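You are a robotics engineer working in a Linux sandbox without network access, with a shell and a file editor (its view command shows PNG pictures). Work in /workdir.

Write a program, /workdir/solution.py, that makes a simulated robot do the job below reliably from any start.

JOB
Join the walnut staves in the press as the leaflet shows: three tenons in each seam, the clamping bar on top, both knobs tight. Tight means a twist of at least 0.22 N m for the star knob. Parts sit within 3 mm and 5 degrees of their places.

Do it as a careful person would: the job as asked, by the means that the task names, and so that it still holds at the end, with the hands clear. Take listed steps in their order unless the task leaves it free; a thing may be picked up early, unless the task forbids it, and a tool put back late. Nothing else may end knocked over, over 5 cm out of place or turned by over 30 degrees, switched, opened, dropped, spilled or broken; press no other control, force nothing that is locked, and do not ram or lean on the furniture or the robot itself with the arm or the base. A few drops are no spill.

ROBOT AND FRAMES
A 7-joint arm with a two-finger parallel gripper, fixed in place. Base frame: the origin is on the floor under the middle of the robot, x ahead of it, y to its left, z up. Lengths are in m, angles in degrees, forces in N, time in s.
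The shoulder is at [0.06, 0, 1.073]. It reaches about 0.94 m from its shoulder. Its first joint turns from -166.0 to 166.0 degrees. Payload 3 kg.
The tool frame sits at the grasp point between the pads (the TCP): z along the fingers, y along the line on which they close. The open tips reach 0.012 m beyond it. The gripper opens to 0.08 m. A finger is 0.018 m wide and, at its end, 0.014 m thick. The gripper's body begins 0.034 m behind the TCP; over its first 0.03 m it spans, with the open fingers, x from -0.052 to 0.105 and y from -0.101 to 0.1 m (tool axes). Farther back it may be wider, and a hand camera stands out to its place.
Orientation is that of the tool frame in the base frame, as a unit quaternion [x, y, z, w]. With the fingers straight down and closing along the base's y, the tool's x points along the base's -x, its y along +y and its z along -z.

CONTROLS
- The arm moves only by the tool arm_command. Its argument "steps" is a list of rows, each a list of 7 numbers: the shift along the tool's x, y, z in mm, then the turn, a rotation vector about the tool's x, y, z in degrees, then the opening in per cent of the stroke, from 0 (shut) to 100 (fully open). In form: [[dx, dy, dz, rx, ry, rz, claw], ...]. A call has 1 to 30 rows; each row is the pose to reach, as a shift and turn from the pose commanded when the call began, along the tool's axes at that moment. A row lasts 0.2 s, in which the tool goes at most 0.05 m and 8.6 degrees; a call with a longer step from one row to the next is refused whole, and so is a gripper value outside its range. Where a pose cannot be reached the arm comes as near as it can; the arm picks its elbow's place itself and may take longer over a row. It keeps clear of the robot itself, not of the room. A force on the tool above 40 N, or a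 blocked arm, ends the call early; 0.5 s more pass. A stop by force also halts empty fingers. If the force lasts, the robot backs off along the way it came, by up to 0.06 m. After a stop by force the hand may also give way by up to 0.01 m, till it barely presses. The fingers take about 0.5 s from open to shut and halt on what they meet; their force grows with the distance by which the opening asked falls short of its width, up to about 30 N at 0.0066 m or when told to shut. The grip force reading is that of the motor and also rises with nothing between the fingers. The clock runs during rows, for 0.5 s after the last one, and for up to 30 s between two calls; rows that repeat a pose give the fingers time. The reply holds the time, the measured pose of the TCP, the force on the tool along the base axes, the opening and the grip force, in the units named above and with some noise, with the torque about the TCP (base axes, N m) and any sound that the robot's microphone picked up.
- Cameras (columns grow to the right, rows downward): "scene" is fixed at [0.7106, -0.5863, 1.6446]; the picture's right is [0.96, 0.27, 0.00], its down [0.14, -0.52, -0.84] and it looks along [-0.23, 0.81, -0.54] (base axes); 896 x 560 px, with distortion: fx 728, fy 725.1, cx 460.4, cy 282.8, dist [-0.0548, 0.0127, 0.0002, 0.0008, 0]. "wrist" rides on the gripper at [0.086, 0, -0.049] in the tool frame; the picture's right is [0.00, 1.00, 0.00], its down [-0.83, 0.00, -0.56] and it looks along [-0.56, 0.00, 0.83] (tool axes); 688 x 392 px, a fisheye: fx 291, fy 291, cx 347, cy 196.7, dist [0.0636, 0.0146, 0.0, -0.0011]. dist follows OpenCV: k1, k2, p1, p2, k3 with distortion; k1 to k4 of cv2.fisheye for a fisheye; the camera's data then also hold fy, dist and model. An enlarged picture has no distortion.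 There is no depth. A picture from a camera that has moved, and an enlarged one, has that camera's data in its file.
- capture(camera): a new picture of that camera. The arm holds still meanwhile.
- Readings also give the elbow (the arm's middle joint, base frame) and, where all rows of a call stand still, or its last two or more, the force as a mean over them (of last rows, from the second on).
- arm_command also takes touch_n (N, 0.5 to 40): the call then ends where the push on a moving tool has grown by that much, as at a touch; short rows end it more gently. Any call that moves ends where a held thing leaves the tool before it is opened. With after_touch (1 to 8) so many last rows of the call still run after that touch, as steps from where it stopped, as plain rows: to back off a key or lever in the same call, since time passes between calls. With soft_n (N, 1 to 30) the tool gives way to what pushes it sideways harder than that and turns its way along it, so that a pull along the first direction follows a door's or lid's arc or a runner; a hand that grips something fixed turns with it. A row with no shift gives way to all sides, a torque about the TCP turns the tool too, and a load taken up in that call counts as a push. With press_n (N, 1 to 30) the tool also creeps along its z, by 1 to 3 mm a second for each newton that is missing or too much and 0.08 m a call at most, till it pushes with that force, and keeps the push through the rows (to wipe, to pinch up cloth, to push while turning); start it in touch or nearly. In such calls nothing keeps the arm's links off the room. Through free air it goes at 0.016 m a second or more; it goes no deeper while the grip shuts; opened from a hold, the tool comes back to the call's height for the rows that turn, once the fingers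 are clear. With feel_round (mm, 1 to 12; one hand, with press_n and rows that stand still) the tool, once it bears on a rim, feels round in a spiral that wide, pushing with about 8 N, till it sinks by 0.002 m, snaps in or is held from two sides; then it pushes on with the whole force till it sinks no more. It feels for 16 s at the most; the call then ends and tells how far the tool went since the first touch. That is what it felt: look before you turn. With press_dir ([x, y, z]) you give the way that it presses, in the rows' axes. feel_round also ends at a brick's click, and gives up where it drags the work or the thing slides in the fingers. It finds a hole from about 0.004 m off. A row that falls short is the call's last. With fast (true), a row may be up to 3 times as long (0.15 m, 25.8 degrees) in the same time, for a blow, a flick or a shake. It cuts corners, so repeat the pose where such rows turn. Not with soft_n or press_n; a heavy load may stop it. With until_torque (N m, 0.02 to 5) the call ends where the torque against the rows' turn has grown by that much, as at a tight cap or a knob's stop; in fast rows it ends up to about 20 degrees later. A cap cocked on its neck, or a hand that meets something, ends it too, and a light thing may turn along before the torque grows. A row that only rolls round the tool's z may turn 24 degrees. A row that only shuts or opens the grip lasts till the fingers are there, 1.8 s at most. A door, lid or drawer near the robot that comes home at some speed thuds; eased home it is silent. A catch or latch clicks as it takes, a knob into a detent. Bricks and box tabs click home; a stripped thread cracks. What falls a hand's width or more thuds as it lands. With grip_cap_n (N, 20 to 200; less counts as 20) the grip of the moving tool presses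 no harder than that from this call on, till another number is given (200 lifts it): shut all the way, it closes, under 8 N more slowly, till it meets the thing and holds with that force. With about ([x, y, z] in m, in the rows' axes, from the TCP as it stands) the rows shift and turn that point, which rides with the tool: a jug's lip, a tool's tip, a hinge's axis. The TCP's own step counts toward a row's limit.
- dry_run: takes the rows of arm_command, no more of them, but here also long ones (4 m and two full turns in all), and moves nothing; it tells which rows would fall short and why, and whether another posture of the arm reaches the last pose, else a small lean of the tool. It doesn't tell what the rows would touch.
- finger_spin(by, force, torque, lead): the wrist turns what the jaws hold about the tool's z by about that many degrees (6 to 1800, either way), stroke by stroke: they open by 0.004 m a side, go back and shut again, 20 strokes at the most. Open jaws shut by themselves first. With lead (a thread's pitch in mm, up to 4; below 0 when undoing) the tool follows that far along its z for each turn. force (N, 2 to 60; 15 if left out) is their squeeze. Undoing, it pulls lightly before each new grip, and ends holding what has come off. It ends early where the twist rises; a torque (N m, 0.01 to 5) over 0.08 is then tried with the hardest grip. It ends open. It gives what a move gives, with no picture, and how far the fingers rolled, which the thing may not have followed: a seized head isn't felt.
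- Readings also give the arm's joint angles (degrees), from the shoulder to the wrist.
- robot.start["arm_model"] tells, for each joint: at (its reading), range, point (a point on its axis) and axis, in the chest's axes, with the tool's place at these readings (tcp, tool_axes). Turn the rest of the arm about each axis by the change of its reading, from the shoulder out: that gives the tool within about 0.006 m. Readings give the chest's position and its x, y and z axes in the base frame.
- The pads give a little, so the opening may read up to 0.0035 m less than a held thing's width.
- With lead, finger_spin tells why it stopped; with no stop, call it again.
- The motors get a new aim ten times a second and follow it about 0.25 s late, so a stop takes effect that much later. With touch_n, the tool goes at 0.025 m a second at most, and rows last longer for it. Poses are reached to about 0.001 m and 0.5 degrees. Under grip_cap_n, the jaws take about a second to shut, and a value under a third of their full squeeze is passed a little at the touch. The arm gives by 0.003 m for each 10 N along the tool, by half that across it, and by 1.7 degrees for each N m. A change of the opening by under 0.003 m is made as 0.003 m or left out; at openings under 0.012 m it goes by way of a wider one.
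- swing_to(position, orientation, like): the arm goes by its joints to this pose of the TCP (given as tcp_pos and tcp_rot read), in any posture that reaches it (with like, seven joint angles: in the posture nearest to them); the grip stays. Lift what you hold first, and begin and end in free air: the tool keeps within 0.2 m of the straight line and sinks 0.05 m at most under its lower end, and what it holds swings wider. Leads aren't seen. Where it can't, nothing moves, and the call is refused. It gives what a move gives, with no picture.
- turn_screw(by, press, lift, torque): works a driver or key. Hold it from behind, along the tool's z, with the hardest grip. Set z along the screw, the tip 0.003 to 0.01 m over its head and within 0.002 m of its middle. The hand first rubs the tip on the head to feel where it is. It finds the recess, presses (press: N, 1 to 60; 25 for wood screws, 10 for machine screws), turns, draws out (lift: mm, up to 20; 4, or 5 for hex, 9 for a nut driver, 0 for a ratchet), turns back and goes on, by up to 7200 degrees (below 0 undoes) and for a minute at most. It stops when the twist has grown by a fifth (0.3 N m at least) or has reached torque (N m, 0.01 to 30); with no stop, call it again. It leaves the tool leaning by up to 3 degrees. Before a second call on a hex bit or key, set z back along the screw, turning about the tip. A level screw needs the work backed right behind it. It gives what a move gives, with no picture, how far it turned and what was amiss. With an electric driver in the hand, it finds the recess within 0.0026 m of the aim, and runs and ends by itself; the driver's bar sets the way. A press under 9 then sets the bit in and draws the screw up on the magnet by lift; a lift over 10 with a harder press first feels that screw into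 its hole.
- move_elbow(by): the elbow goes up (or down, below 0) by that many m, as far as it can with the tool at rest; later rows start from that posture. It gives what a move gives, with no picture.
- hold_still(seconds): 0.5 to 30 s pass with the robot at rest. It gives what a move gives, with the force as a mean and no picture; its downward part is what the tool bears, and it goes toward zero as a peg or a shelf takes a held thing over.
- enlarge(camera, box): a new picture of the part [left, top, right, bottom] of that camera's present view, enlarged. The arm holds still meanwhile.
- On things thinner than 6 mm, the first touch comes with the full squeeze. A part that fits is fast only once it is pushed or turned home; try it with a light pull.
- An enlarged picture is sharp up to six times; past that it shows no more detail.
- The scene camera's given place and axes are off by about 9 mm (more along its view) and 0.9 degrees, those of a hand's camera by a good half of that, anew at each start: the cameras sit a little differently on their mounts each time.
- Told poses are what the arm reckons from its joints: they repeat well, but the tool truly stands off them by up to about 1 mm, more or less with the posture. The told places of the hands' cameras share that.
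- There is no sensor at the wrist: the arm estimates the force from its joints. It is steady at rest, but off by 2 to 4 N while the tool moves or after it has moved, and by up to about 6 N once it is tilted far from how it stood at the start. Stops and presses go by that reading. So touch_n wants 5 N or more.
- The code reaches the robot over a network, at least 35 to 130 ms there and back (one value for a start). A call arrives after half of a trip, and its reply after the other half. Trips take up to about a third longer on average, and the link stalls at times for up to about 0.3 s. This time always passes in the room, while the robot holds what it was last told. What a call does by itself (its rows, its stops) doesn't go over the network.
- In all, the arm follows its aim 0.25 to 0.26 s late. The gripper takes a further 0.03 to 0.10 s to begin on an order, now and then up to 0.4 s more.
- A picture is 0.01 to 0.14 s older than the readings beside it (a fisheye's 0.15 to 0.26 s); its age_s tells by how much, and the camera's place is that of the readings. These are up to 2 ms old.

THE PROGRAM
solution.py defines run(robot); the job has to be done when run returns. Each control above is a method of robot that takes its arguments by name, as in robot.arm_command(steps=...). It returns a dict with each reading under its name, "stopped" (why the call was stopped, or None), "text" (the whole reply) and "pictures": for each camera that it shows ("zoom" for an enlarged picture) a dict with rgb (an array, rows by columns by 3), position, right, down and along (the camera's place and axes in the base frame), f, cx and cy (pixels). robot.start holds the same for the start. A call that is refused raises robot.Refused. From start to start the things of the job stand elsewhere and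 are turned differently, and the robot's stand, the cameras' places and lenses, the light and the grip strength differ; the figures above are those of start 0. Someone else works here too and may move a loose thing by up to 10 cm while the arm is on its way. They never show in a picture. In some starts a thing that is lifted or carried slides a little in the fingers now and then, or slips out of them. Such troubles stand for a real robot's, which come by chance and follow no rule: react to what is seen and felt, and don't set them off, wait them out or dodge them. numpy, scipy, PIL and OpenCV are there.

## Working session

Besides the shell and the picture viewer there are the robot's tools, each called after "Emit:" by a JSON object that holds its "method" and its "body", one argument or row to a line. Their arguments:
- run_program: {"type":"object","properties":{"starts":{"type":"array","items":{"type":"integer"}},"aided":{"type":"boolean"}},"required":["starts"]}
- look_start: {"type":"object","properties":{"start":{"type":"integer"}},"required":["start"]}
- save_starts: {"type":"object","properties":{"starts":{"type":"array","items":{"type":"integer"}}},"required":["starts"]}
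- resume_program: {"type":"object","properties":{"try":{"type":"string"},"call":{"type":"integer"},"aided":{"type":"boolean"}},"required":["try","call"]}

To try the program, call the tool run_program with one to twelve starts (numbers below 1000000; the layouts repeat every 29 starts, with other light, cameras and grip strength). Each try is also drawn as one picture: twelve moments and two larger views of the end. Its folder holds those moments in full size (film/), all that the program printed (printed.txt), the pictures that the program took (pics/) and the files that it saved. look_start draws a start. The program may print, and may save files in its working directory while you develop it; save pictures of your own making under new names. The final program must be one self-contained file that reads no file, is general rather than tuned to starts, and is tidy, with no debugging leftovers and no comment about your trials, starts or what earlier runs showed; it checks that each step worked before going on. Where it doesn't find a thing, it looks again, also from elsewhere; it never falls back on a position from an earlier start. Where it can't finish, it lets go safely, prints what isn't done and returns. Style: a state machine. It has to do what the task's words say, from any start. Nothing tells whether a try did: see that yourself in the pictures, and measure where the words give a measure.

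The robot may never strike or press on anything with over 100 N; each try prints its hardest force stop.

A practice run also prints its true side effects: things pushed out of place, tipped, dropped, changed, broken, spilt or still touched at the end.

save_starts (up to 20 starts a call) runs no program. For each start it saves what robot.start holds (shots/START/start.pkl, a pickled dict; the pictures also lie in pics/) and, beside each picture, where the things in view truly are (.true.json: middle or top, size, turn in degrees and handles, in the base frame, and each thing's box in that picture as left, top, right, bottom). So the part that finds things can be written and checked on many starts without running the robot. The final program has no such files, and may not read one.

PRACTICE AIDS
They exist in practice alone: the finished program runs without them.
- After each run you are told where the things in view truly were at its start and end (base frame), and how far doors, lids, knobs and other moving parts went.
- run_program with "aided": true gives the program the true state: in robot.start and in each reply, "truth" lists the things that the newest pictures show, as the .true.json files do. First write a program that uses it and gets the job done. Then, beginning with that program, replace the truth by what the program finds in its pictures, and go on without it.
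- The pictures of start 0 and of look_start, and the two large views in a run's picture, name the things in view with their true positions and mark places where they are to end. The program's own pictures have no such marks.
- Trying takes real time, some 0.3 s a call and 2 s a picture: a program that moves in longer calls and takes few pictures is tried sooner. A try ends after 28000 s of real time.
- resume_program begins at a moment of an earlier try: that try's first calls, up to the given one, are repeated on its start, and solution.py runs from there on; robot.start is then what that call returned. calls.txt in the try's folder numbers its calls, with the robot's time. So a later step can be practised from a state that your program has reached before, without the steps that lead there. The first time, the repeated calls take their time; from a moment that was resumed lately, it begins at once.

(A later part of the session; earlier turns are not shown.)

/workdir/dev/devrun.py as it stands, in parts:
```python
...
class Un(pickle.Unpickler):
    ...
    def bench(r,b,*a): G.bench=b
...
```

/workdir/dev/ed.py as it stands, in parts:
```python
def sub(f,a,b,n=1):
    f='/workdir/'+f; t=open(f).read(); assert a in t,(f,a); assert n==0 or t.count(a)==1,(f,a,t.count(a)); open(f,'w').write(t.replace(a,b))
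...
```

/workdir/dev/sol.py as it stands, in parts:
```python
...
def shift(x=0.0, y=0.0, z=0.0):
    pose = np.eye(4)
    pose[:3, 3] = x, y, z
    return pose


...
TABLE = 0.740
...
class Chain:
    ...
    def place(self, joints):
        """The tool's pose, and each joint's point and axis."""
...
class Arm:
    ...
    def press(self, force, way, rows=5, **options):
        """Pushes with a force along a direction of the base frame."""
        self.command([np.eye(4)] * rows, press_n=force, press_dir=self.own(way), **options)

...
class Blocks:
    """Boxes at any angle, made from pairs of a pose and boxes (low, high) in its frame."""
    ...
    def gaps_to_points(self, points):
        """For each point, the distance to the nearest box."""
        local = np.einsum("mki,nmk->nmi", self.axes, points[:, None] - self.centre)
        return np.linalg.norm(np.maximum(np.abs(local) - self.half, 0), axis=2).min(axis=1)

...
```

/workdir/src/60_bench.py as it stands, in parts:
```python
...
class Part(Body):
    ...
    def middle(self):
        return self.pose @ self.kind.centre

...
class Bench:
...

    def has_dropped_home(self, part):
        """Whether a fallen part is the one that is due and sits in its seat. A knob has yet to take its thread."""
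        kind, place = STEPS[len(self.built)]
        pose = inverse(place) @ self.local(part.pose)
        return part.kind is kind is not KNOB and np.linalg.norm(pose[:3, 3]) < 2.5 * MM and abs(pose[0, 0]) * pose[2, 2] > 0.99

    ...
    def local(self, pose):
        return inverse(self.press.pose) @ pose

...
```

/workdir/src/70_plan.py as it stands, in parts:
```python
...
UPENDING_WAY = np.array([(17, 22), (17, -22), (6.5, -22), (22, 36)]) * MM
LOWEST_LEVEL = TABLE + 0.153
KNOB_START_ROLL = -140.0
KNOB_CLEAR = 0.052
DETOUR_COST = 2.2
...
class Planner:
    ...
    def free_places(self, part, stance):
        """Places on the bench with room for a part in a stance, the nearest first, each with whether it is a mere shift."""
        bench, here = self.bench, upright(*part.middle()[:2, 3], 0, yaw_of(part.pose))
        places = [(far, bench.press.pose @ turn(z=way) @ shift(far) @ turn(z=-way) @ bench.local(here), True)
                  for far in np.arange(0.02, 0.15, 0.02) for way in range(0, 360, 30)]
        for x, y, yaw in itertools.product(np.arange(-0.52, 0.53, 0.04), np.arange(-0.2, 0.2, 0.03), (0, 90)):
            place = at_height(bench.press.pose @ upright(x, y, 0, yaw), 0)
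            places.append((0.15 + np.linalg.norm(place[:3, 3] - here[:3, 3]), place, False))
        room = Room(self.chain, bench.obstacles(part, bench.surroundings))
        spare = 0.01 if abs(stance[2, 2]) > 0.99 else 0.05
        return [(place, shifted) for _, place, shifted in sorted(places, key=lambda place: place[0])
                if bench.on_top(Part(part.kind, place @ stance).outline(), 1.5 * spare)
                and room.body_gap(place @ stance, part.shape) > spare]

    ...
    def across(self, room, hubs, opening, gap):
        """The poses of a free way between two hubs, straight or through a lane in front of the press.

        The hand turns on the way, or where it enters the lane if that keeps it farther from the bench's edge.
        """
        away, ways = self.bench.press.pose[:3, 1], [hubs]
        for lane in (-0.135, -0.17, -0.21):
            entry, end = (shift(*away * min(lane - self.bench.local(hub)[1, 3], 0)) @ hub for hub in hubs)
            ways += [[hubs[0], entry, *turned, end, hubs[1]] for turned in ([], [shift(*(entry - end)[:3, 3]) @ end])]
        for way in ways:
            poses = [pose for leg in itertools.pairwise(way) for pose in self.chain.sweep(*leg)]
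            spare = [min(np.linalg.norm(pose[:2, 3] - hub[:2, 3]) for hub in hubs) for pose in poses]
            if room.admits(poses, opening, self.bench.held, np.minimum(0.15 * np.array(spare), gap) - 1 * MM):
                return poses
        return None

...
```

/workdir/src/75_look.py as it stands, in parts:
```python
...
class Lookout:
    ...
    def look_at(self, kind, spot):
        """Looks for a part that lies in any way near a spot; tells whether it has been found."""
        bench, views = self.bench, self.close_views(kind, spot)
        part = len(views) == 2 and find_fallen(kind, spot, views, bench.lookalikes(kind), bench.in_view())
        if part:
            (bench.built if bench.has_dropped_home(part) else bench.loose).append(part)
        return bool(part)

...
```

```bash
cd /workdir; cat > /tmp/e1.py <<'E'
from ed import *
sub('src/75_look.py','''        if part:
            (bench.built if bench.has_dropped_home(part) else bench.loose).append(part)
        return bool(part)''','''        if not part or bench.is_inside_press(part.middle()[:3, 3]):
            return False
        (bench.built if bench.has_dropped_home(part) else bench.loose).append(part)
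        return True''')
sub('src/60_bench.py','''    def has_dropped_home(self, part):''','''    def is_inside_press(self, point):
        return Blocks([(self.press.pose, self.press.shape.solids)]).gaps_to_points(point[None])[0] == 0

    def has_dropped_home(self, part):''')
sub('src/70_plan.py','''        """Places on the bench with room for a part in a stance, the nearest first, each with whether it is a mere shift."""''','''        """Places on the bench with room for a part in a stance, each with whether it is a mere shift.

        Those that are near the part and far from the bench's edge come first.
        """''')
sub('src/70_plan.py','''        return [(place, shifted) for _, place, shifted in sorted(places, key=lambda place: place[0])
''','''        places.sort(key=lambda entry: entry[0] + 6 * max(0.0, LANES[0] - 0.01 - bench.local(entry[1])[1, 3]))
        return [(place, shifted) for _, place, shifted in places
''')
sub('src/70_plan.py','for lane in (-0.135, -0.17, -0.21):','for lane in LANES:')
sub('src/70_plan.py','LOWEST_LEVEL = TABLE + 0.153\n','LOWEST_LEVEL = TABLE + 0.153\nLANES = (-0.135, -0.17, -0.21)\n')
E
PYTHONPATH=dev python3 /tmp/e1.py; ./build.sh; echo '{}' > dev/drops.json; (time dev/both.sh dev/t_plan.py $(seq 0 28)) 2>&1 | tail -34 | sed 's/ first.*knob[^ ]* (/ (/' | cut -c1-200
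```

```text
0 [baro18 carry 0.02,-0.10>0.48,-0.02,-90]y-21 (19s, 490 rows)
2 [bar carry 0.02,-0.11>0.04,-0.15,-3] (11s, 435 rows)
4 [baro54 carry -0.01,-0.10>0.24,0.19,0] (10s, 469 rows)
6 [bar carry -0.02,-0.10>0.12,0.19,0] (11s, 400 rows)
8 [knobp-8 carry 0.02,0.19>0.36,0.10,60] [bar carry -0.03,-0.12>-0.03,-0.14,1] (21s, 422 rows)
10 [bar carry -0.02,-0.10>0.00,-0.14,-2] (10s, 428 rows)
12 [knobp-8d-1s50 carry -0.17,0.09>-0.24,-0.08,0] [baro18 carry 0.03,-0.10>0.28,0.10,0] (18s, 442 rows)
14 [knob carry 0.03,0.15>0.11,0.20,-94] [bar carry 0.02,-0.10>-0.01,-0.15,-3] (24s, 442 rows)
16 [bar carry -0.02,-0.11>-0.04,-0.14,-0] (10s, 446 rows)
18 [bar carry -0.01,-0.10>0.08,0.16,0] (11s, 387 rows)
20 [bar carry -0.00,-0.09>-0.00,-0.14,0] (11s, 482 rows)
22 [bar carry -0.02,-0.11>0.24,-0.08,-0] (17s, 459 rows)
24 [bar carry 0.01,-0.12>0.01,-0.14,2] (10s, 406 rows)
26 [bar carry 0.06,-0.12>0.06,-0.14,3] (21s, 397 rows)
28 [knobl-13d-1 carry -0.05,0.14>-0.20,-0.14,0] [bar carry 0.03,-0.11>0.48,-0.02,-90] (69s, 430 rows)
1 [baro18 carry -0.02,-0.10>0.24,-0.14,180] (16s, 527 rows)
3 [knobp12l7s70 carry -0.18,0.09>-0.12,-0.17,-60] [bar carry -0.02,-0.12>0.52,0.07,-90] (16s, 501 rows)
5 [bar carry -0.02,-0.09>0.08,0.16,0] (10s, 431 rows)
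7 [knobp12d-1ks25 carry -0.14,0.09>-0.40,0.04,-60] [knob carry 0.03,0.11>0.08,-0.11,60] (33s, 480 rows)
9 [bar carry -0.03,-0.11>0.52,-0.02,-90] (9s, 440 rows)
11 [knobp22 carry -0.08,0.13>-0.08,-0.17,0] [baro36 carry 0.00,-0.10>0.48,-0.02,-90]y-21 (14s, 492 rows)
13 [bar carry 0.01,-0.12>-0.00,-0.14,0] (8s, 403 rows)
15 [knob carry -0.04,0.17>0.24,0.19,0] [knobs-25 carry 0.11,0.11>0.16,0.20,165] (55s, 424 rows)
17 [bar carry -0.04,-0.12>-0.04,-0.14,-1] (7s, 424 rows)
19 [baro-36p-8l-13d-4 carry 0.00,0.07>0.12,0.19,0] (12s, 438 rows)
21 [bar carry 0.01,-0.10>0.08,0.19,0] (11s, 469 rows)
23 [knobp-8d-1s50 carry -0.08,0.12>-0.24,-0.08,180] [bar carry 0.01,-0.11>-0.05,-0.14,-178] (14s, 484 rows)
25 [bar carry 0.01,-0.10>0.52,-0.02,-90] (12s, 422 rows)
27 [bar carry 0.05,-0.09>0.32,0.10,0] (18s, 375 rows)

real	4m32.382s
user	8m22.665s
sys	0m0.161s
```

Emit:
{"method": "run_program", "body": {
  "starts": [115,116,119,120,123,125,127,128,131,139,142,143]
}}

```text
start 115: the program ran to its end; ended at 1473 s after 575 calls; force stops 0; side effects: none; picture: runs/028_start115/film.png
truly, at the start (base frame, m): outer walnut stave middle [0.238, 0.681, 0.768], turned 41.0 degrees; small loose tenon middle [0.562, 0.226, 0.772], turned -59.0 degrees; small loose tenon middle [0.603, 0.251, 0.772], turned -59.0 degrees; small loose tenon middle [0.644, 0.275, 0.772], turned -59.0 degrees; inner walnut stave middle [0.07, 0.801, 0.768], turned -168.0 degrees; small loose tenon middle [0.584, 0.19, 0.772], turned -59.0 degrees; small loose tenon middle [0.625, 0.215, 0.772], turned -59.0 degrees; small loose tenon middle [0.666, 0.239, 0.772], turned -59.0 degrees; inner walnut stave middle [0.847, 0.424, 0.768], turned -29.0 degrees; small loose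 tenon middle [0.605, 0.154, 0.772], turned -59.0 degrees; small loose tenon middle [0.646, 0.179, 0.772], turned -59.0 degrees; small loose tenon middle [0.688, 0.203, 0.772], turned -59.0 degrees; outer walnut stave middle [0.199, 0.74, 0.768], turned 49.0 degrees; maple clamping bar middle [0.406, 0.448, 0.751], turned -42.0 degrees; star knob middle [0.529, 0.68, 0.751], turned 169.0 degrees; star knob middle [0.345, 0.376, 0.751], turned 27.0 degrees
truly, at the end (base frame, m): outer walnut stave middle [0.461, 0.546, 0.786], turned -45.0 degrees; inner walnut stave middle [0.461, 0.546, 0.842], turned 135.0 degrees; inner walnut stave middle [0.461, 0.547, 0.898], turned -45.0 degrees; outer walnut stave middle [0.462, 0.547, 0.954], turned -45.0 degrees; maple clamping bar middle [0.462, 0.547, 0.993], turned -45.0 degrees; star knob middle [0.338, 0.669, 1.015], turned -105.0 degrees; star knob middle [0.584, 0.423, 1.015], turned -20.0 degrees
Trouble in state carry: the arm was stopped: stopped in row 6: the held thing left the tool; the commanded pose is now the measured one
Trouble in state carry: the arm was stopped: stopped in row 4: the held thing left the tool; the commanded pose is now the measured one
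The panel is joined and both knobs are tight.
real 1150s, of that in calls 813s, 575 calls
sim time 1472.8

start 116: the program ran to its end; ended at 1361 s after 524 calls; force stops 0; side effects: none; picture: runs/028_start116/film.png
truly, at the start (base frame, m): outer walnut stave middle [0.226, 0.735, 0.768], turned 49.0 degrees; small loose tenon middle [0.663, 0.354, 0.772], turned -43.0 degrees; small loose tenon middle [0.696, 0.389, 0.772], turned -43.0 degrees; small loose tenon middle [0.728, 0.424, 0.772], turned -43.0 degrees; inner walnut stave middle [0.079, 0.833, 0.768], turned 35.0 degrees; small loose tenon middle [0.694, 0.325, 0.772], turned -43.0 degrees; small loose tenon middle [0.727, 0.36, 0.772], turned -43.0 degrees; small loose tenon middle [0.759, 0.396, 0.772], turned -43.0 degrees; inner walnut stave middle [0.562, 0.358, 0.768], turned 41.0 degrees; small loose tenon middle [0.725, 0.297, 0.772], turned -43.0 degrees; small loose tenon middle [0.757, 0.332, 0.772], turned -43.0 degrees; small loose tenon middle [0.79, 0.367, 0.772], turned -43.0 degrees; outer walnut stave middle [0.193, 0.798, 0.768], turned 49.0 degrees; maple clamping bar middle [0.366, 0.494, 0.751], turned -48.0 degrees; star knob middle [0.205, 0.531, 0.751], turned -28.0 degrees; star knob middle [0.387, 0.362, 0.751], turned 141.0 degrees
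truly, at the end (base frame, m): outer walnut stave middle [0.425, 0.582, 0.786], turned -45.0 degrees; inner walnut stave middle [0.425, 0.582, 0.898], turned -45.0 degrees; inner walnut stave middle [0.426, 0.582, 0.842], turned -45.0 degrees; outer walnut stave middle [0.426, 0.582, 0.954], turned -45.0 degrees; maple clamping bar middle [0.425, 0.582, 0.993], turned 135.0 degrees; star knob middle [0.549, 0.458, 1.015], turned -36.0 degrees; star knob middle [0.303, 0.704, 1.015], turned -169.0 degrees
Trouble in state carry: the arm was stopped: stopped in row 13: the held thing left the tool; the commanded pose is now the measured one
The panel is joined and both knobs are tight.
real 1045s, of that in calls 787s, 524 calls
sim time 1360.9

start 119: the program ran to its end; ended at 1418 s after 718 calls; force stops 0; side effects: pn tenon3 on the floor; picture: runs/028_start119/film.png
truly, at the start (base frame, m): outer walnut stave middle [0.156, 0.672, 0.768], turned 44.0 degrees; small loose tenon middle [0.592, 0.225, 0.772], turned -49.0 degrees; small loose tenon middle [0.628, 0.257, 0.772], turned -49.0 degrees; small loose tenon middle [0.664, 0.289, 0.772], turned -49.0 degrees; inner walnut stave middle [0.027, 0.822, 0.768], turned 46.0 degrees; small loose tenon middle [0.62, 0.194, 0.772], turned -49.0 degrees; small loose tenon middle [0.656, 0.226, 0.772], turned -49.0 degrees; small loose tenon middle [0.692, 0.257, 0.772], turned -49.0 degrees; inner walnut stave middle [0.597, 0.347, 0.768], turned 53.0 degrees; small loose tenon middle [0.648, 0.162, 0.772], turned -49.0 degrees; small loose tenon middle [0.684, 0.194, 0.772], turned -49.0 degrees; small loose tenon middle [0.72, 0.226, 0.772], turned -49.0 degrees; outer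 walnut stave middle [0.094, 0.742, 0.768], turned 43.0 degrees; maple clamping bar middle [0.29, 0.473, 0.751], turned -44.0 degrees; star knob middle [0.332, 0.736, 0.751], turned 84.0 degrees; star knob middle [0.269, 0.401, 0.751], turned 20.0 degrees
truly, at the end (base frame, m): outer walnut stave middle [0.39, 0.547, 0.786], turned -45.0 degrees; small loose tenon middle [0.388, 0.549, 0.925], turned -45.0 degrees; small loose tenon middle [0.317, 0.62, 0.925], turned 135.0 degrees; inner walnut stave middle [0.388, 0.549, 0.898], turned -45.0 degrees; small loose tenon middle [-0.398, 0.438, 0.004], turned -113.0 degrees; inner walnut stave middle [0.389, 0.548, 0.842], turned 135.0 degrees; outer walnut stave middle [0.094, 0.742, 0.768], turned 43.0 degrees; maple clamping bar middle [0.809, 0.229, 0.751], turned 45.0 degrees; star knob middle [0.185, 0.511, 0.751], turned -105.0 degrees; star knob middle [0.269, 0.401, 0.751], turned 20.0 degrees
Trouble in state carry: the arm was stopped: stopped in row 8: the held thing left the tool; the commanded pose is now the measured one
Trouble in state check_load: the tenon has left the fingers
Trouble in state seat: the inner stave does not go down into its seat
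Trouble in state seat: the inner stave does not go down into its seat
Trouble in state choose: no tenon is to be found
Trouble in state choose: no tenon is to be found
Trouble in state choose: no tenon is to be found
Not fitted: tenon, last outer stave, bar, knob, knob
The knobs are not tight.
real 1113s, of that in calls 796s, 718 calls
sim time 1417.5

start 120: the program ran to its end; ended at 1322 s after 522 calls; force stops 0; side effects: none; picture: runs/028_start120/film.png
truly, at the start (base frame, m): outer walnut stave middle [0.121, 0.706, 0.768], turned 38.0 degrees; small loose tenon middle [0.527, 0.196, 0.772], turned -18.0 degrees; small loose tenon middle [0.542, 0.242, 0.772], turned -18.0 degrees; small loose tenon middle [0.556, 0.288, 0.772], turned -18.0 degrees; inner walnut stave middle [-0.022, 0.798, 0.768], turned 38.0 degrees; small loose tenon middle [0.567, 0.184, 0.772], turned -18.0 degrees; small loose tenon middle [0.582, 0.229, 0.772], turned -18.0 degrees; small loose tenon middle [0.596, 0.275, 0.772], turned -18.0 degrees; inner walnut stave middle [0.509, 0.372, 0.768], turned 57.0 degrees; small loose tenon middle [0.607, 0.171, 0.772], turned -18.0 degrees; small loose tenon middle [0.622, 0.217, 0.772], turned -18.0 degrees; small loose tenon middle [0.636, 0.262, 0.772], turned -18.0 degrees; outer walnut stave middle [0.065, 0.752, 0.768], turned 41.0 degrees; maple clamping bar middle [0.243, 0.481, 0.751], turned -45.0 degrees; star knob middle [0.277, 0.325, 0.751], turned -60.0 degrees; star knob middle [0.181, 0.452, 0.751], turned -9.0 degrees
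truly, at the end (base frame, m): outer walnut stave middle [0.319, 0.546, 0.786], turned -45.0 degrees; inner walnut stave middle [0.32, 0.546, 0.898], turned -45.0 degrees; inner walnut stave middle [0.32, 0.545, 0.842], turned -45.0 degrees; outer walnut stave middle [0.32, 0.546, 0.954], turned -45.0 degrees; maple clamping bar middle [0.318, 0.546, 0.993], turned 135.0 degrees; star knob middle [0.443, 0.423, 1.015], turned -32.0 degrees; star knob middle [0.197, 0.669, 1.015], turned 59.0 degrees
The panel is joined and both knobs are tight.
real 1010s, of that in calls 782s, 522 calls
sim time 1322.4

start 123: the program ran to its end; ended at 1411 s after 541 calls; force stops 0; side effects: none; picture: runs/028_start123/film.png
truly, at the start (base frame, m): outer walnut stave middle [0.18, 0.58, 0.768], turned 40.0 degrees; small loose tenon middle [0.587, 0.106, 0.772], turned -39.0 degrees; small loose tenon middle [0.618, 0.143, 0.772], turned -39.0 degrees; small loose tenon middle [0.648, 0.181, 0.772], turned -39.0 degrees; inner walnut stave middle [0.068, 0.751, 0.768], turned 76.0 degrees; small loose tenon middle [0.62, 0.08, 0.772], turned -39.0 degrees; small loose tenon middle [0.65, 0.117, 0.772], turned -39.0 degrees; small loose tenon middle [0.681, 0.154, 0.772], turned -39.0 degrees; inner walnut stave middle [0.554, 0.213, 0.768], turned 36.0 degrees; small loose tenon middle [0.653, 0.053, 0.772], turned -39.0 degrees; small loose tenon middle [0.683, 0.091, 0.772], turned -39.0 degrees; small loose tenon middle [0.713, 0.128, 0.772], turned -39.0 degrees; outer walnut stave middle [0.129, 0.62, 0.768], turned 47.0 degrees; maple clamping bar middle [0.306, 0.346, 0.751], turned -48.0 degrees; star knob middle [0.389, 0.605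, 0.751], turned -10.0 degrees; star knob middle [0.522, 0.501, 0.751], turned -104.0 degrees
truly, at the end (base frame, m): outer walnut stave middle [0.426, 0.44, 0.786], turned -45.0 degrees; inner walnut stave middle [0.426, 0.44, 0.898], turned -45.0 degrees; inner walnut stave middle [0.426, 0.44, 0.842], turned -45.0 degrees; outer walnut stave middle [0.426, 0.441, 0.954], turned -45.0 degrees; maple clamping bar middle [0.426, 0.441, 0.993], turned -45.0 degrees; star knob middle [0.549, 0.317, 1.015], turned -14.0 degrees; star knob middle [0.303, 0.563, 1.015], turned 112.0 degrees
The panel is joined and both knobs are tight.
real 1088s, of that in calls 807s, 541 calls
sim time 1410.6

start 125: the program ran to its end; ended at 1222 s after 471 calls; force stops 0; side effects: none; picture: runs/028_start125/film.png
truly, at the start (base frame, m): outer walnut stave middle [0.769, -0.407, 0.768], turned -136.0 degrees; small loose tenon middle [0.239, -0.52, 0.772], turned -132.0 degrees; small loose tenon middle [0.275, -0.552, 0.772], turned -132.0 degrees; small loose tenon middle [0.311, -0.584, 0.772], turned -132.0 degrees; inner walnut stave middle [0.953, -0.02, 0.768], turned 156.0 degrees; small loose tenon middle [0.211, -0.552, 0.772], turned -132.0 degrees; small loose tenon middle [0.247, -0.584, 0.772], turned -132.0 degrees; small loose tenon middle [0.283, -0.616, 0.772], turned -132.0 degrees; inner walnut stave middle [0.407, -0.554, 0.768], turned -30.0 degrees; small loose tenon middle [0.183, -0.583, 0.772], turned -132.0 degrees; small loose tenon middle [0.219, -0.615, 0.772], turned -132.0 degrees; small loose tenon middle [0.255, -0.647, 0.772], turned -132.0 degrees; outer walnut stave middle [0.808, -0.12, 0.768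], turned -52.0 degrees; maple clamping bar middle [0.557, -0.288, 0.751], turned -133.0 degrees; star knob middle [0.654, -0.084, 0.751], turned 90.0 degrees; star knob middle [0.516, -0.236, 0.751], turned 52.0 degrees
truly, at the end (base frame, m): outer walnut stave middle [0.617, -0.391, 0.786], turned -135.0 degrees; inner walnut stave middle [0.617, -0.392, 0.898], turned 45.0 degrees; inner walnut stave middle [0.617, -0.391, 0.842], turned 45.0 degrees; outer walnut stave middle [0.618, -0.391, 0.954], turned -135.0 degrees; maple clamping bar middle [0.617, -0.391, 0.993], turned -135.0 degrees; star knob middle [0.74, -0.267, 1.015], turned 165.0 degrees; star knob middle [0.494, -0.513, 1.015], turned 43.0 degrees
The panel is joined and both knobs are tight.
real 952s, of that in calls 732s, 471 calls
sim time 1222.5

start 127: the program ran to its end; ended at 1397 s after 559 calls; force stops 0; side effects: none; picture: runs/028_start127/film.png
truly, at the start (base frame, m): outer walnut stave middle [0.199, 0.707, 0.768], turned 49.0 degrees; small loose tenon middle [0.633, 0.353, 0.772], turned -47.0 degrees; small loose tenon middle [0.668, 0.385, 0.772], turned -47.0 degrees; small loose tenon middle [0.703, 0.418, 0.772], turned -47.0 degrees; inner walnut stave middle [0.069, 0.842, 0.768], turned 24.0 degrees; small loose tenon middle [0.661, 0.322, 0.772], turned -47.0 degrees; small loose tenon middle [0.696, 0.354, 0.772], turned -47.0 degrees; small loose tenon middle [0.732, 0.387, 0.772], turned -47.0 degrees; inner walnut stave middle [0.577, 0.398, 0.768], turned 48.0 degrees; small loose tenon middle [0.689, 0.291, 0.772], turned -47.0 degrees; small loose tenon middle [0.725, 0.324, 0.772], turned -47.0 degrees; small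 loose tenon middle [0.76, 0.356, 0.772], turned -47.0 degrees; outer walnut stave middle [0.14, 0.756, 0.768], turned 42.0 degrees; maple clamping bar middle [0.354, 0.51, 0.751], turned -44.0 degrees; star knob middle [0.455, 0.73, 0.751], turned -178.0 degrees; star knob middle [0.36, 0.368, 0.751], turned -36.0 degrees
truly, at the end (base frame, m): outer walnut stave middle [0.426, 0.581, 0.786], turned -45.0 degrees; inner walnut stave middle [0.427, 0.582, 0.898], turned -45.0 degrees; inner walnut stave middle [0.426, 0.582, 0.842], turned -45.0 degrees; outer walnut stave middle [0.426, 0.583, 0.954], turned -45.0 degrees; maple clamping bar middle [0.425, 0.581, 0.993], turned 135.0 degrees; star knob middle [0.303, 0.704, 1.015], turned -117.0 degrees; star knob middle [0.549, 0.458, 1.015], turned -35.0 degrees
The panel is joined and both knobs are tight.
real 1058s, of that in calls 799s, 559 calls
sim time 1397.4

start 128: the program ran to its end; ended at 1356 s after 551 calls; force stops 0; side effects: none; picture: runs/028_start128/film.png
truly, at the start (base frame, m): outer walnut stave middle [0.543, 0.495, 0.768], turned 1.0 degrees; small loose tenon middle [0.507, -0.117, 0.772], turned -83.0 degrees; small loose tenon middle [0.555, -0.112, 0.772], turned -83.0 degrees; small loose tenon middle [0.602, -0.106, 0.772], turned -83.0 degrees; inner walnut stave middle [0.539, 0.628, 0.768], turned 1.0 degrees; small loose tenon middle [0.512, -0.159, 0.772], turned -83.0 degrees; small loose tenon middle [0.559, -0.153, 0.772], turned -83.0 degrees; small loose tenon middle [0.607, -0.148, 0.772], turned -83.0 degrees; inner walnut stave middle [0.437, 0.025, 0.768], turned -93.0 degrees; small loose tenon middle [0.516, -0.2,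 0.772], turned -83.0 degrees; small loose tenon middle [0.564, -0.195, 0.772], turned -83.0 degrees; small loose tenon middle [0.612, -0.189, 0.772], turned -83.0 degrees; outer walnut stave middle [0.539, 0.573, 0.768], turned -4.0 degrees; maple clamping bar middle [0.51, 0.184, 0.751], turned 90.0 degrees; star knob middle [0.705, 0.375, 0.751], turned -151.0 degrees; star knob middle [0.435, 0.241, 0.751], turned -50.0 degrees
truly, at the end (base frame, m): outer walnut stave middle [0.612, 0.21, 0.786], turned -90.0 degrees; inner walnut stave middle [0.613, 0.211, 0.842], turned -90.0 degrees; inner walnut stave middle [0.613, 0.21, 0.898], turned 90.0 degrees; outer walnut stave middle [0.613, 0.209, 0.954], turned -91.0 degrees; maple clamping bar middle [0.612, 0.209, 0.993], turned 90.0 degrees; star knob middle [0.612, 0.036, 1.015], turned 38.0 degrees; star knob middle [0.612, 0.384, 1.015], turned 21.0 degrees
The panel is joined and both knobs are tight.
real 1027s, of that in calls 778s, 551 calls
sim time 1356.1

start 131: the program ran to its end; ended at 1405 s after 531 calls; force stops 0; side effects: none; picture: runs/028_start131/film.png
truly, at the start (base frame, m): outer walnut stave middle [0.084, 0.599, 0.768], turned 58.0 degrees; small loose tenon middle [0.469, 0.219, 0.772], turned -79.0 degrees; small loose tenon middle [0.516, 0.228, 0.772], turned -79.0 degrees; small loose tenon middle [0.563, 0.237, 0.772], turned -79.0 degrees; inner walnut stave middle [-0.044, 0.769, 0.768], turned 7.0 degrees; small loose tenon middle [0.477, 0.178, 0.772], turned -79.0 degrees; small loose tenon middle [0.524, 0.187, 0.772], turned -79.0 degrees; small loose tenon middle [0.571, 0.196, 0.772], turned -79.0 degrees; inner walnut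 stave middle [0.404, 0.096, 0.768], turned -51.0 degrees; small loose tenon middle [0.484, 0.137, 0.772], turned -79.0 degrees; small loose tenon middle [0.532, 0.146, 0.772], turned -79.0 degrees; small loose tenon middle [0.579, 0.155, 0.772], turned -79.0 degrees; outer walnut stave middle [0.056, 0.682, 0.768], turned 46.0 degrees; maple clamping bar middle [0.246, 0.372, 0.751], turned 131.0 degrees; star knob middle [0.409, 0.625, 0.751], turned -125.0 degrees; star knob middle [0.48, 0.476, 0.751], turned 120.0 degrees
truly, at the end (base frame, m): outer walnut stave middle [0.32, 0.476, 0.786], turned -45.0 degrees; inner walnut stave middle [0.32, 0.476, 0.898], turned -45.0 degrees; inner walnut stave middle [0.321, 0.475, 0.842], turned -45.0 degrees; outer walnut stave middle [0.32, 0.476, 0.954], turned -46.0 degrees; maple clamping bar middle [0.319, 0.474, 0.993], turned 135.0 degrees; star knob middle [0.443, 0.352, 1.015], turned -102.0 degrees; star knob middle [0.197, 0.598, 1.015], turned -158.0 degrees
The panel is joined and both knobs are tight.
real 1131s, of that in calls 804s, 531 calls
sim time 1405.0

start 139: the program ran to its end; ended at 1507 s after 631 calls; force stops 0; side effects: none; picture: runs/028_start139/film.png
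truly, at the start (base frame, m): outer walnut stave middle [0.229, 0.719, 0.768], turned 44.0 degrees; small loose tenon middle [0.697, 0.243, 0.772], turned -35.0 degrees; small loose tenon middle [0.724, 0.283, 0.772], turned -35.0 degrees; small loose tenon middle [0.751, 0.322, 0.772], turned -35.0 degrees; inner walnut stave middle [0.094, 0.833, 0.768], turned -172.0 degrees; small loose tenon middle [0.731, 0.219, 0.772], turned -35.0 degrees; small loose tenon middle [0.759, 0.259, 0.772], turned -35.0 degrees; small loose tenon middle [0.786, 0.298, 0.772], turned -35.0 degrees; inner walnut stave middle [0.682, 0.369, 0.768], turned -131.0 degrees; small loose tenon middle [0.766, 0.196, 0.772], turned -35.0 degrees; small loose tenon middle [0.793, 0.235, 0.772], turned -35.0 degrees; small loose tenon middle [0.82, 0.274, 0.772], turned -35.0 degrees; outer walnut stave middle [0.189, 0.74, 0.768], turned 45.0 degrees; maple clamping bar middle [0.385, 0.462, 0.751], turned 137.0 degrees; star knob middle [0.486, 0.688, 0.751], turned 64.0 degrees; star knob middle [0.55, 0.198, 0.751], turned 75.0 degrees
truly, at the end (base frame, m): outer walnut stave middle [0.462, 0.546, 0.786], turned -45.0 degrees; inner walnut stave middle [0.462, 0.546, 0.898], turned 136.0 degrees; inner walnut stave middle [0.461, 0.546, 0.842], turned 135.0 degrees; outer walnut stave middle [0.462, 0.546, 0.954], turned -44.0 degrees; maple clamping bar middle [0.461, 0.546, 0.993], turned 135.0 degrees; star knob middle [0.584, 0.423, 1.015], turned 56.0 degrees; star knob middle [0.338, 0.669, 1.015], turned 99.0 degrees
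Trouble in state lift: the arm was stopped: stopped in row 6: the held thing left the tool; the commanded pose is now the measured one
Trouble in state seat: the knob does not go down into its seat
The panel is joined and both knobs are tight.
real 1119s, of that in calls 865s, 631 calls
sim time 1506.5

start 142: the program ran to its end; ended at 1351 s after 531 calls; force stops 0; side effects: none; picture: runs/028_start142/film.png
truly, at the start (base frame, m): outer walnut stave middle [0.173, 0.631, 0.768], turned 52.0 degrees; small loose tenon middle [0.571, 0.125, 0.772], turned -39.0 degrees; small loose tenon middle [0.601, 0.162, 0.772], turned -39.0 degrees; small loose tenon middle [0.631, 0.2, 0.772], turned -39.0 degrees; inner walnut stave middle [0.01, 0.748, 0.768], turned 17.0 degrees; small loose tenon middle [0.604, 0.099, 0.772], turned -39.0 degrees; small loose tenon middle [0.634, 0.136, 0.772], turned -39.0 degrees; small loose tenon middle [0.664, 0.173, 0.772], turned -39.0 degrees; inner walnut stave middle [0.592, 0.409, 0.768], turned -46.0 degrees; small loose tenon middle [0.636, 0.072, 0.772], turned -39.0 degrees; small loose tenon middle [0.666, 0.11, 0.772], turned -39.0 degrees; small loose tenon middle [0.697, 0.147, 0.772], turned -39.0 degrees; outer walnut stave middle [0.118, 0.67, 0.768], turned 45.0 degrees; maple clamping bar middle [0.351, 0.348, 0.751], turned -42.0 degrees; star knob middle [0.167, 0.409, 0.751], turned 43.0 degrees; star knob middle [0.453, 0.124, 0.751], turned -96.0 degrees
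truly, at the end (base frame, m): outer walnut stave middle [0.39, 0.475, 0.786], turned -45.0 degrees; inner walnut stave middle [0.39, 0.476, 0.842], turned -45.0 degrees; inner walnut stave middle [0.391, 0.475, 0.898], turned -45.0 degrees; outer walnut stave middle [0.39, 0.476, 0.954], turned -45.0 degrees; maple clamping bar middle [0.389, 0.476, 0.993], turned -45.0 degrees; star knob middle [0.513, 0.352, 1.015], turned -2.0 degrees; star knob middle [0.267, 0.598, 1.015], turned -58.0 degrees
The panel is joined and both knobs are tight.
real 1044s, of that in calls 791s, 531 calls
sim time 1351.4

start 143: the program ran to its end; ended at 1329 s after 520 calls; force stops 0; side effects: none; picture: runs/028_start143/film.png
truly, at the start (base frame, m): outer walnut stave middle [0.226, 0.653, 0.768], turned 50.0 degrees; small loose tenon middle [0.539, 0.164, 0.772], turned -69.0 degrees; small loose tenon middle [0.584, 0.181, 0.772], turned -69.0 degrees; small loose tenon middle [0.629, 0.198, 0.772], turned -69.0 degrees; inner walnut stave middle [0.043, 0.847, 0.768], turned 20.0 degrees; small loose tenon middle [0.554, 0.124, 0.772], turned -69.0 degrees; small loose tenon middle [0.599, 0.142, 0.772], turned -69.0 degrees; small loose tenon middle [0.644, 0.159, 0.772], turned -69.0 degrees; inner walnut stave middle [0.459, 0.611, 0.768], turned 144.0 degrees; small loose tenon middle [0.57, 0.085, 0.772], turned -69.0 degrees; small loose tenon middle [0.614, 0.102, 0.772], turned -69.0 degrees; small loose tenon middle [0.659, 0.12, 0.772], turned -69.0 degrees; outer walnut stave middle [0.147, 0.678, 0.768], turned 40.0 degrees; maple clamping bar middle [0.4, 0.41, 0.751], turned -46.0 degrees; star knob middle [0.349, 0.35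, 0.751], turned -124.0 degrees; star knob middle [0.258, 0.403, 0.751], turned 131.0 degrees
truly, at the end (base frame, m): outer walnut stave middle [0.426, 0.51, 0.786], turned -45.0 degrees; inner walnut stave middle [0.426, 0.511, 0.898], turned -45.0 degrees; inner walnut stave middle [0.426, 0.51, 0.842], turned 135.0 degrees; outer walnut stave middle [0.426, 0.511, 0.954], turned -45.0 degrees; maple clamping bar middle [0.425, 0.512, 0.993], turned 135.0 degrees; star knob middle [0.303, 0.634, 1.015], turned -45.0 degrees; star knob middle [0.549, 0.388, 1.015], turned 100.0 degrees
The panel is joined and both knobs are tight.
real 1001s, of that in calls 760s, 520 calls
sim time 1328.9
```

```bash
cd /workdir; W=190 dev/lg 028_start119 100 480 | grep -vE 'stock|leaflet|twist|\] (approach|grasp|lift|check_load|carry|aim|seat|check_seat|choose|recover)$' | sed 's/stopped in row [0-9]*: the force on the tool changed.*got heard: None//' | head -150
```

```text
[100 204s] load True [-0.76 -0.14 -1.11 0.42 0.14 0] [1 66] w 0.0319
[101 210s] touch [-1 -0.3 -3.2 0.2 -0.2 -0.2] F [0.6, 0.9, 3.9] w 0.0319
[103 214s] errand seat first outer stave Face at [-255.6 -76.4 37.4 0.2 0.2 88.9] lean0 o0 slant0 l0 sw0 m1.0 cost0.0 -> [0 0 56 0 0 0]
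[109 232s] confirm True [-255.2 -76.3 37.5 0.2 0.2 88.8] 1.0
[110 238s] touch [0.2 -0.4 -0.2 0.2 0.4 0.2] F [1.1, -1.6, 0.6] w 0.0378
[113 241s] load True [-0.57 -0.03 -0.53 0.27 0.57 0.17] [1 84] w 0.0239
[113 241s] deliver seat [0 0 56 0 0 0] lean 0 slant 1 sw 0.0 miny -170.0
[117 252s] load True [-0.52 -0.03 -0.6 0.37 0.5 0.1] [0.99 84] w 0.0239
[119 258s] touch [-0.2 -0.3 -2.1 -0.1 -0.1 0.1] F [-0.5, -0.6, 3.8] w 0.0239
[122 262s] built [0 -0.1 55.4 -0.1 -0.1 -0.1] True 1.0
[122 262s] errand seat tenon Face at [458.8 5 35.2 -0.1 -0.1 176.7] lean0 o0 slant0 l0 sw0 m1.0 cost0.0 -> [-100 0 75.2 0 0 0]
[128 277s] confirm True [458.3 6.3 35 -0.1 -0.1 176.1] 0.98
[129 281s] touch [0.7 0.5 -0.5 0.2 0.1 -0.1] F [0.9, -0.6, 0.4] w 0.0218
[132 284s] load True [-1.53 -0.17 -2.02 0.74 0.17 0.23] [1 58] w 0.0073
[132 284s] deliver seat [-100 0 75.2 0 0 0] lean 0 slant 1 sw 0.0 miny -135.0
[138 299s] load True [-1.26 -0.12 -1.85 0.49 0.18 0.17] [0.98 59] w 0.0073
[140 305s] stop:  F [1.6, 0.4
[140 305s] touch [0.1 -0.4 -3.2 0 0.1 -0.1] F [1.6, 0.4, 0.7] w 0.0073
[143 309s] built [-99.2 0.2 75.4 0 -0.4 -0.1] True 0.89
[143 309s] errand seat tenon Face at [455.2 -41.3 35 -0.1 -0.1 176.7] lean0 o0 slant0 l0 sw0 m1.0 cost0.0 -> [0 0 75.2 0 0 180]
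[149 322s] confirm True [455.3 -41.6 34.9 -0.1 -0.1 176] 0.98
[150 326s] touch [0 0.2 0 -0.4 0 -0.1] F [-0.2, 0.8, 1.2] w 0.0212
[153 330s] load True [-0.98 -0.17 -1.45 0.74 0.03 0.15] [0.98 59] w 0.0073
[153 330s] deliver seat [0 0 75.2 0 0 180] lean 0 slant 1 sw 0.0 miny -135.0
[157 340s] load True [-1.03 -0.13 -1.5 0.32 -0.09 -0.26] [0.98 58] w 0.0073
[159 346s] touch [0.1 0.1 -2.5 -0.1 0.1 -0.1] F [1.1, -0.7, 5.8] w 0.0073
[162 350s] built [-1.1 0.1 74.7 0.2 -0.2 -179.8] True 0.94
[162 350s] errand seat tenon Face at [452.2 -89.2 35 -0.1 -0.1 176.4] lean0 o0 slant0 l0 sw0 m1.0 cost0.0 -> [100 0 75.2 0 0 180]
[166 358s] confirm True [452.1 -89.3 34.9 -0.1 -0.1 176] 0.99
[167 363s] touch [-0.5 -0.3 0.2 0.1 -0.5 0.1] F [1.9, 0.6, 2.9] w 0.0212
[170 366s] load True [-0.61 -0.14 -1.31 0.64 -0.43 0.25] [1 59] w 0.0073
[170 366s] deliver seat [100 0 75.2 0 0 180] lean 0 slant 1 sw 0.0 miny -135.0
[173 374s] load True [-0.57 -0.12 -1.28 0.34 -0.43 -0.45] [0.95 60] w 0.0073
[175 379s] stop:  F [0.3, -0.3
[175 379s] touch [-0.6 1.1 -22.5 -0.1 0.1 -0.2] F [0.3, -0.3, -1.1] w 0.0073
[176 382s] press {'rows': 12} [-0.2 -1 0 -0.2 -0.1 0.1] F [-2.9, -5.2, 15.3] w 0.0073
[179 386s] built [99.1 0.7 75.1 -0.3 -0.2 -179.6] True 0.95
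[179 386s] survey
[201 420s] rack [414.2 -39.6 7.2 -0.2 -0.2 176.3] [(0.89), (0.88), (0.93), (0.79), (0.88), (0.88)]
[201 420s] errand seat inner stave Face at [286.4 6.3 37.1 0.1 -0.1 98] lean0 o-36 slant0 l0 sw0 m1.0 cost1.0 -> [0 0 112 0 0 180]
[204 425s] confirm True [286.6 5.3 37.2 0.1 -0.1 97.9] 1.0
[205 431s] touch [-0.1 -0.1 -1 0 -0.1 0] F [-0.8, -0.8, 2.6] w 0.0382
[208 434s] load True [-0.57 0.1 -0.55 0.38 0.02 0.03] [0.98 112] w 0.0239
[208 434s] deliver seat [0 0 112 0 0 180] lean 0 slant 0 sw 0.0 miny -170.0
[214 448s] load True [-0.49 0.1 -0.59 0.64 0.05 0.08] [1 112] w 0.0239
[216 454s] touch [0.1 0 -2.9 -0.3 -0.1 0.1] F [-0.7, 0.0, 6.2] w 0.0239
[219 458s] built [-0.1 0.4 111.2 0.1 -0.2 179.8] True 1.0
[219 458s] errand seat tenon Face at [417.2 7.9 35.3 -0.2 -0.2 176.7] lean0 o0 slant0 l0 sw0 m1.0 cost0.0 -> [-100 0 131.2 0 0 0]
[224 471s] confirm True [416.2 9 35.1 -0.2 -0.2 176.1] 1.0
[225 476s] touch [-0.2 0.1 0.3 -0.2 -0.2 -0.3] F [0.3, 1.0, 1.2] w 0.0218
[228 479s] load True [-0.92 -0.19 -1.44 0.72 -0.3 -0.05] [0.98 58] w 0.0073
[228 479s] deliver seat [-100 0 131.2 0 0 0] lean 0 slant 1 sw 0.0 miny -135.0
[234 494s] load True [-0.72 -0.12 -1.34 0.46 -0.28 0.13] [0.98 60] w 0.0073
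[236 500s] stop:  F [0.3, 1.6
[236 500s] touch [0.3 -0.6 -3.2 -0.2 -0.4 0.1] F [0.3, 1.6, 2.8] w 0.0073
[239 503s] built [-99.6 0.7 130.7 0.1 0.2 -0.2] True 0.94
[239 503s] errand seat tenon Face at [413.1 -38.6 35.2 -0.2 -0.2 176.4] lean0 o0 slant0 l0 sw0 m1.0 cost0.0 -> [0 0 131.2 0 0 180]
[245 517s] confirm True [413.1 -38.8 35.1 -0.2 -0.2 175.9] 1.0
[246 522s] touch [-0.1 0.5 0.1 0.1 0 -0.4] F [-0.1, 1.3, 0.6] w 0.0212
[249 525s] load True [-1.38 -0.06 -1.33 -0.18 -0.13 0.36] [0.98 60] w 0.0073
[249 525s] deliver seat [0 0 131.2 0 0 180] lean 0 slant 0 sw 0.0 miny -135.0
[253 536s] load True [-1.44 -0.06 -1.38 -0.25 -0.31 0] [0.98 61] w 0.0073
[255 542s] touch [0.7 0.5 -2.8 -0.1 -0.1 0] F [-0.4, 0.8, 8.3] w 0.0073
[258 546s] built [-2 0.6 131.3 0.7 0 179.8] True 1.0
[258 546s] errand seat tenon Face at [410.1 -86.4 35.1 -0.2 -0.2 176] lean0 o0 slant0 l0 sw0 m1.0 cost0.0 -> [100 0 131.2 0 0 180]
[262 555s] confirm True [410.2 -86.7 34.9 -0.2 -0.2 175.8] 0.98
[263 559s] touch [0.1 0.2 0.3 -0.1 0.2 0] F [0.2, -0.4, 1.9] w 0.0212
[266 562s] load True [-1.03 -0.13 -1.66 0.53 -0.04 0.24] [1 59] w 0.0073
[266 562s] deliver seat [100 0 131.2 0 0 180] lean 0 slant 1 sw 0.0 miny -135.0
[267 566s] stop: stopped in row 8: the held thing left the tool; the commanded pose is now the measured one heard: thud F [2.1, 0.0, 0.7] w 0.0 at [408.7 -135 135.6]
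[267 566s] TROUBLE carry the arm was stopped: stopped in row 8: the held thing left the tool; the commanded pose is now the measured one
[269 570s] touch [0.2 -0.8 -0.4 0 0 0] F [1.3, 1.7, -0.1] w 0.0101
[269 570s] survey
[289 600s] rack [414 -39.6 7.2 -0.2 -0.3 176.4] [(0.84), (0.88), (0.85)]
[295 611s] fallen tenon [445.2 -132.1 -15.4] (array([459.5, -144.3, -14.4, -53.1, 89.9, -90]), 90, (0.95))
[295 611s] cpu 6s
[295 611s] errand drag tenon TipG at [459.5 -144.3 -14.4 -53.1 89.9 -90] lean90 o-0 slant0 l0 sw0 m0.3 cost7.0 -> [459.5 -164.3 -14.4 -53.1 89.9 -90]
[299 624s] confirm True [459.5 -144.1 -14.4 -53.1 89.9 -90] 1.0
[300 628s] stop:  F [-1.5, 0.
[300 628s] touch [-0.1 1.3 -5.7 0.3 -0.1 -0.1] F [-1.5, 0.9, 3.4] w 0.0
[301 630s] drag
[302 631s] press {} F [-1.9, 0.3, 5.9] w 0.0
[304 634s] survey
[326 668s] rack [414 -39.7 7 -0.3 -0.3 176.3] [(0.85), (0.85), (0.88)]
[332 678s] fallen tenon [445.1 -154.4 -15.4] (array([459.4, -165.4, -14.8, 80.5, 47.7, 47.7]), 90, (0.97))
[332 678s] cpu 6s
[332 678s] errand carry tenon Edge at [459.4 -165.4 -14.8 80.5 47.7 47.7] lean90 o0 slant0 l0 sw0 m1.0 cost3.0 -> False
[335 686s] confirm True [459.6 -165.7 -14.5 80.5 47.8 47.8] 0.98
[336 691s] stop:  F [-1.0, 0.
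[336 691s] touch [0.1 -0.9 -5.1 -0.1 -0.1 0] F [-1.0, 0.6, 2.9] w 0.0338
[339 694s] load True [0.05 1.26 0.73 -0.23 0.49 0.85] [0.99 87] w 0.0206 -90
[339 694s] upend
[343 707s] touch [-12.2 0.8 0.6 -0.1 -0.2 -0.7] F [-18.6, 14.2, 3.4] w 0.0197
[345 709s] load True [-0.18 16.71 -5.79 -45.45 8.68 20.66] [0.98 97] w 0.0197 -44
[345 709s] upend
[348 717s] touch [-11.6 1.2 1.2 -0.4 -0.2 -0.4] F [-17.1, 13.0, 1.9] w 0.0197
[350 720s] load True [-0.22 17 -6.59 -47.38 9.81 22.88] [0.99 96] w 0.0197 -42
[350 720s] upend
[353 728s] stop: stopped in row 17: the held thing left the tool; the commanded pose is now the measured one heard: thud, thud F [-0.4, 0.6, 1.3] w 0.0 at [161.2 -0.2 246.2]
[353 728s] touch [-6.2 0.3 0.7 0.4 -0.2 -0.4] F [-0.4, 0.6, 1.3] w 0.0
[354 730s] stop: heard: thud, thud F [-3.5, -0.4, 0.6] w 0.0 at [152.3 0.4 305.3]
[354 730s] TROUBLE check_load the tenon has left the fingers
[356 735s] touch [-0.1 0.7 0.5 0 0 0] F [-0.1, 0.6, -2.2] w 0.0101
[356 735s] survey
[378 768s] rack [414.2 -39.6 7.2 -0.4 -0.4 176.3] [(0.9), (0.89), (0.83)]
[398 802s] rack [414.2 -39.6 7.2 -0.5 -0.4 176.3] [(0.93), (0.86), (0.83)]
[418 836s] rack [414 -39.8 6.9 -0.6 -0.5 176.3] [(0.85), (0.86), (0.86)]
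[425 851s] fallen tenon [70.9 -25.9 17.1] None
[425 851s] cpu 16s
[425 851s] errand seat tenon Face at [375.4 10.5 34.9 -0.6 -0.5 175.9] lean1 o0 slant1 l0 sw0 m1.0 cost0.0 -> [100 0 131.2 0 0 180]
[430 864s] confirm True [374.7 11.7 34.8 -0.6 -0.4 176.1] 0.99
[431 869s] touch [-0.1 0 -0.2 0.1 0.1 0.2] F [-1.2, 0.9, 1.4] w 0.0221
[434 872s] load True [-0.79 -0.11 -1.48 0.18 -0.23 -0.07] [0.98 59] w 0.0073
[434 872s] deliver seat [100 0 131.2 0 0 180] lean 0 slant 0 sw 0.0 miny -135.0
[437 880s] load True [-0.86 -0.08 -1.54 0.06 -0.41 -0.18] [0.93 61] w 0.0073
[439 886s] stop:  F [-1.2, 1.
[439 886s] touch [-0.4 0.4 -3 0 0 0] F [-1.2, 1.1, 2.0] w 0.0073
[442 890s] built [99.9 0.4 130.7 0 -0.1 180] True 0.99
[442 890s] survey
[464 924s] rack [414.1 -40 6.9 -0.6 -0.5 176.4] [(0.9), (0.82)]
```

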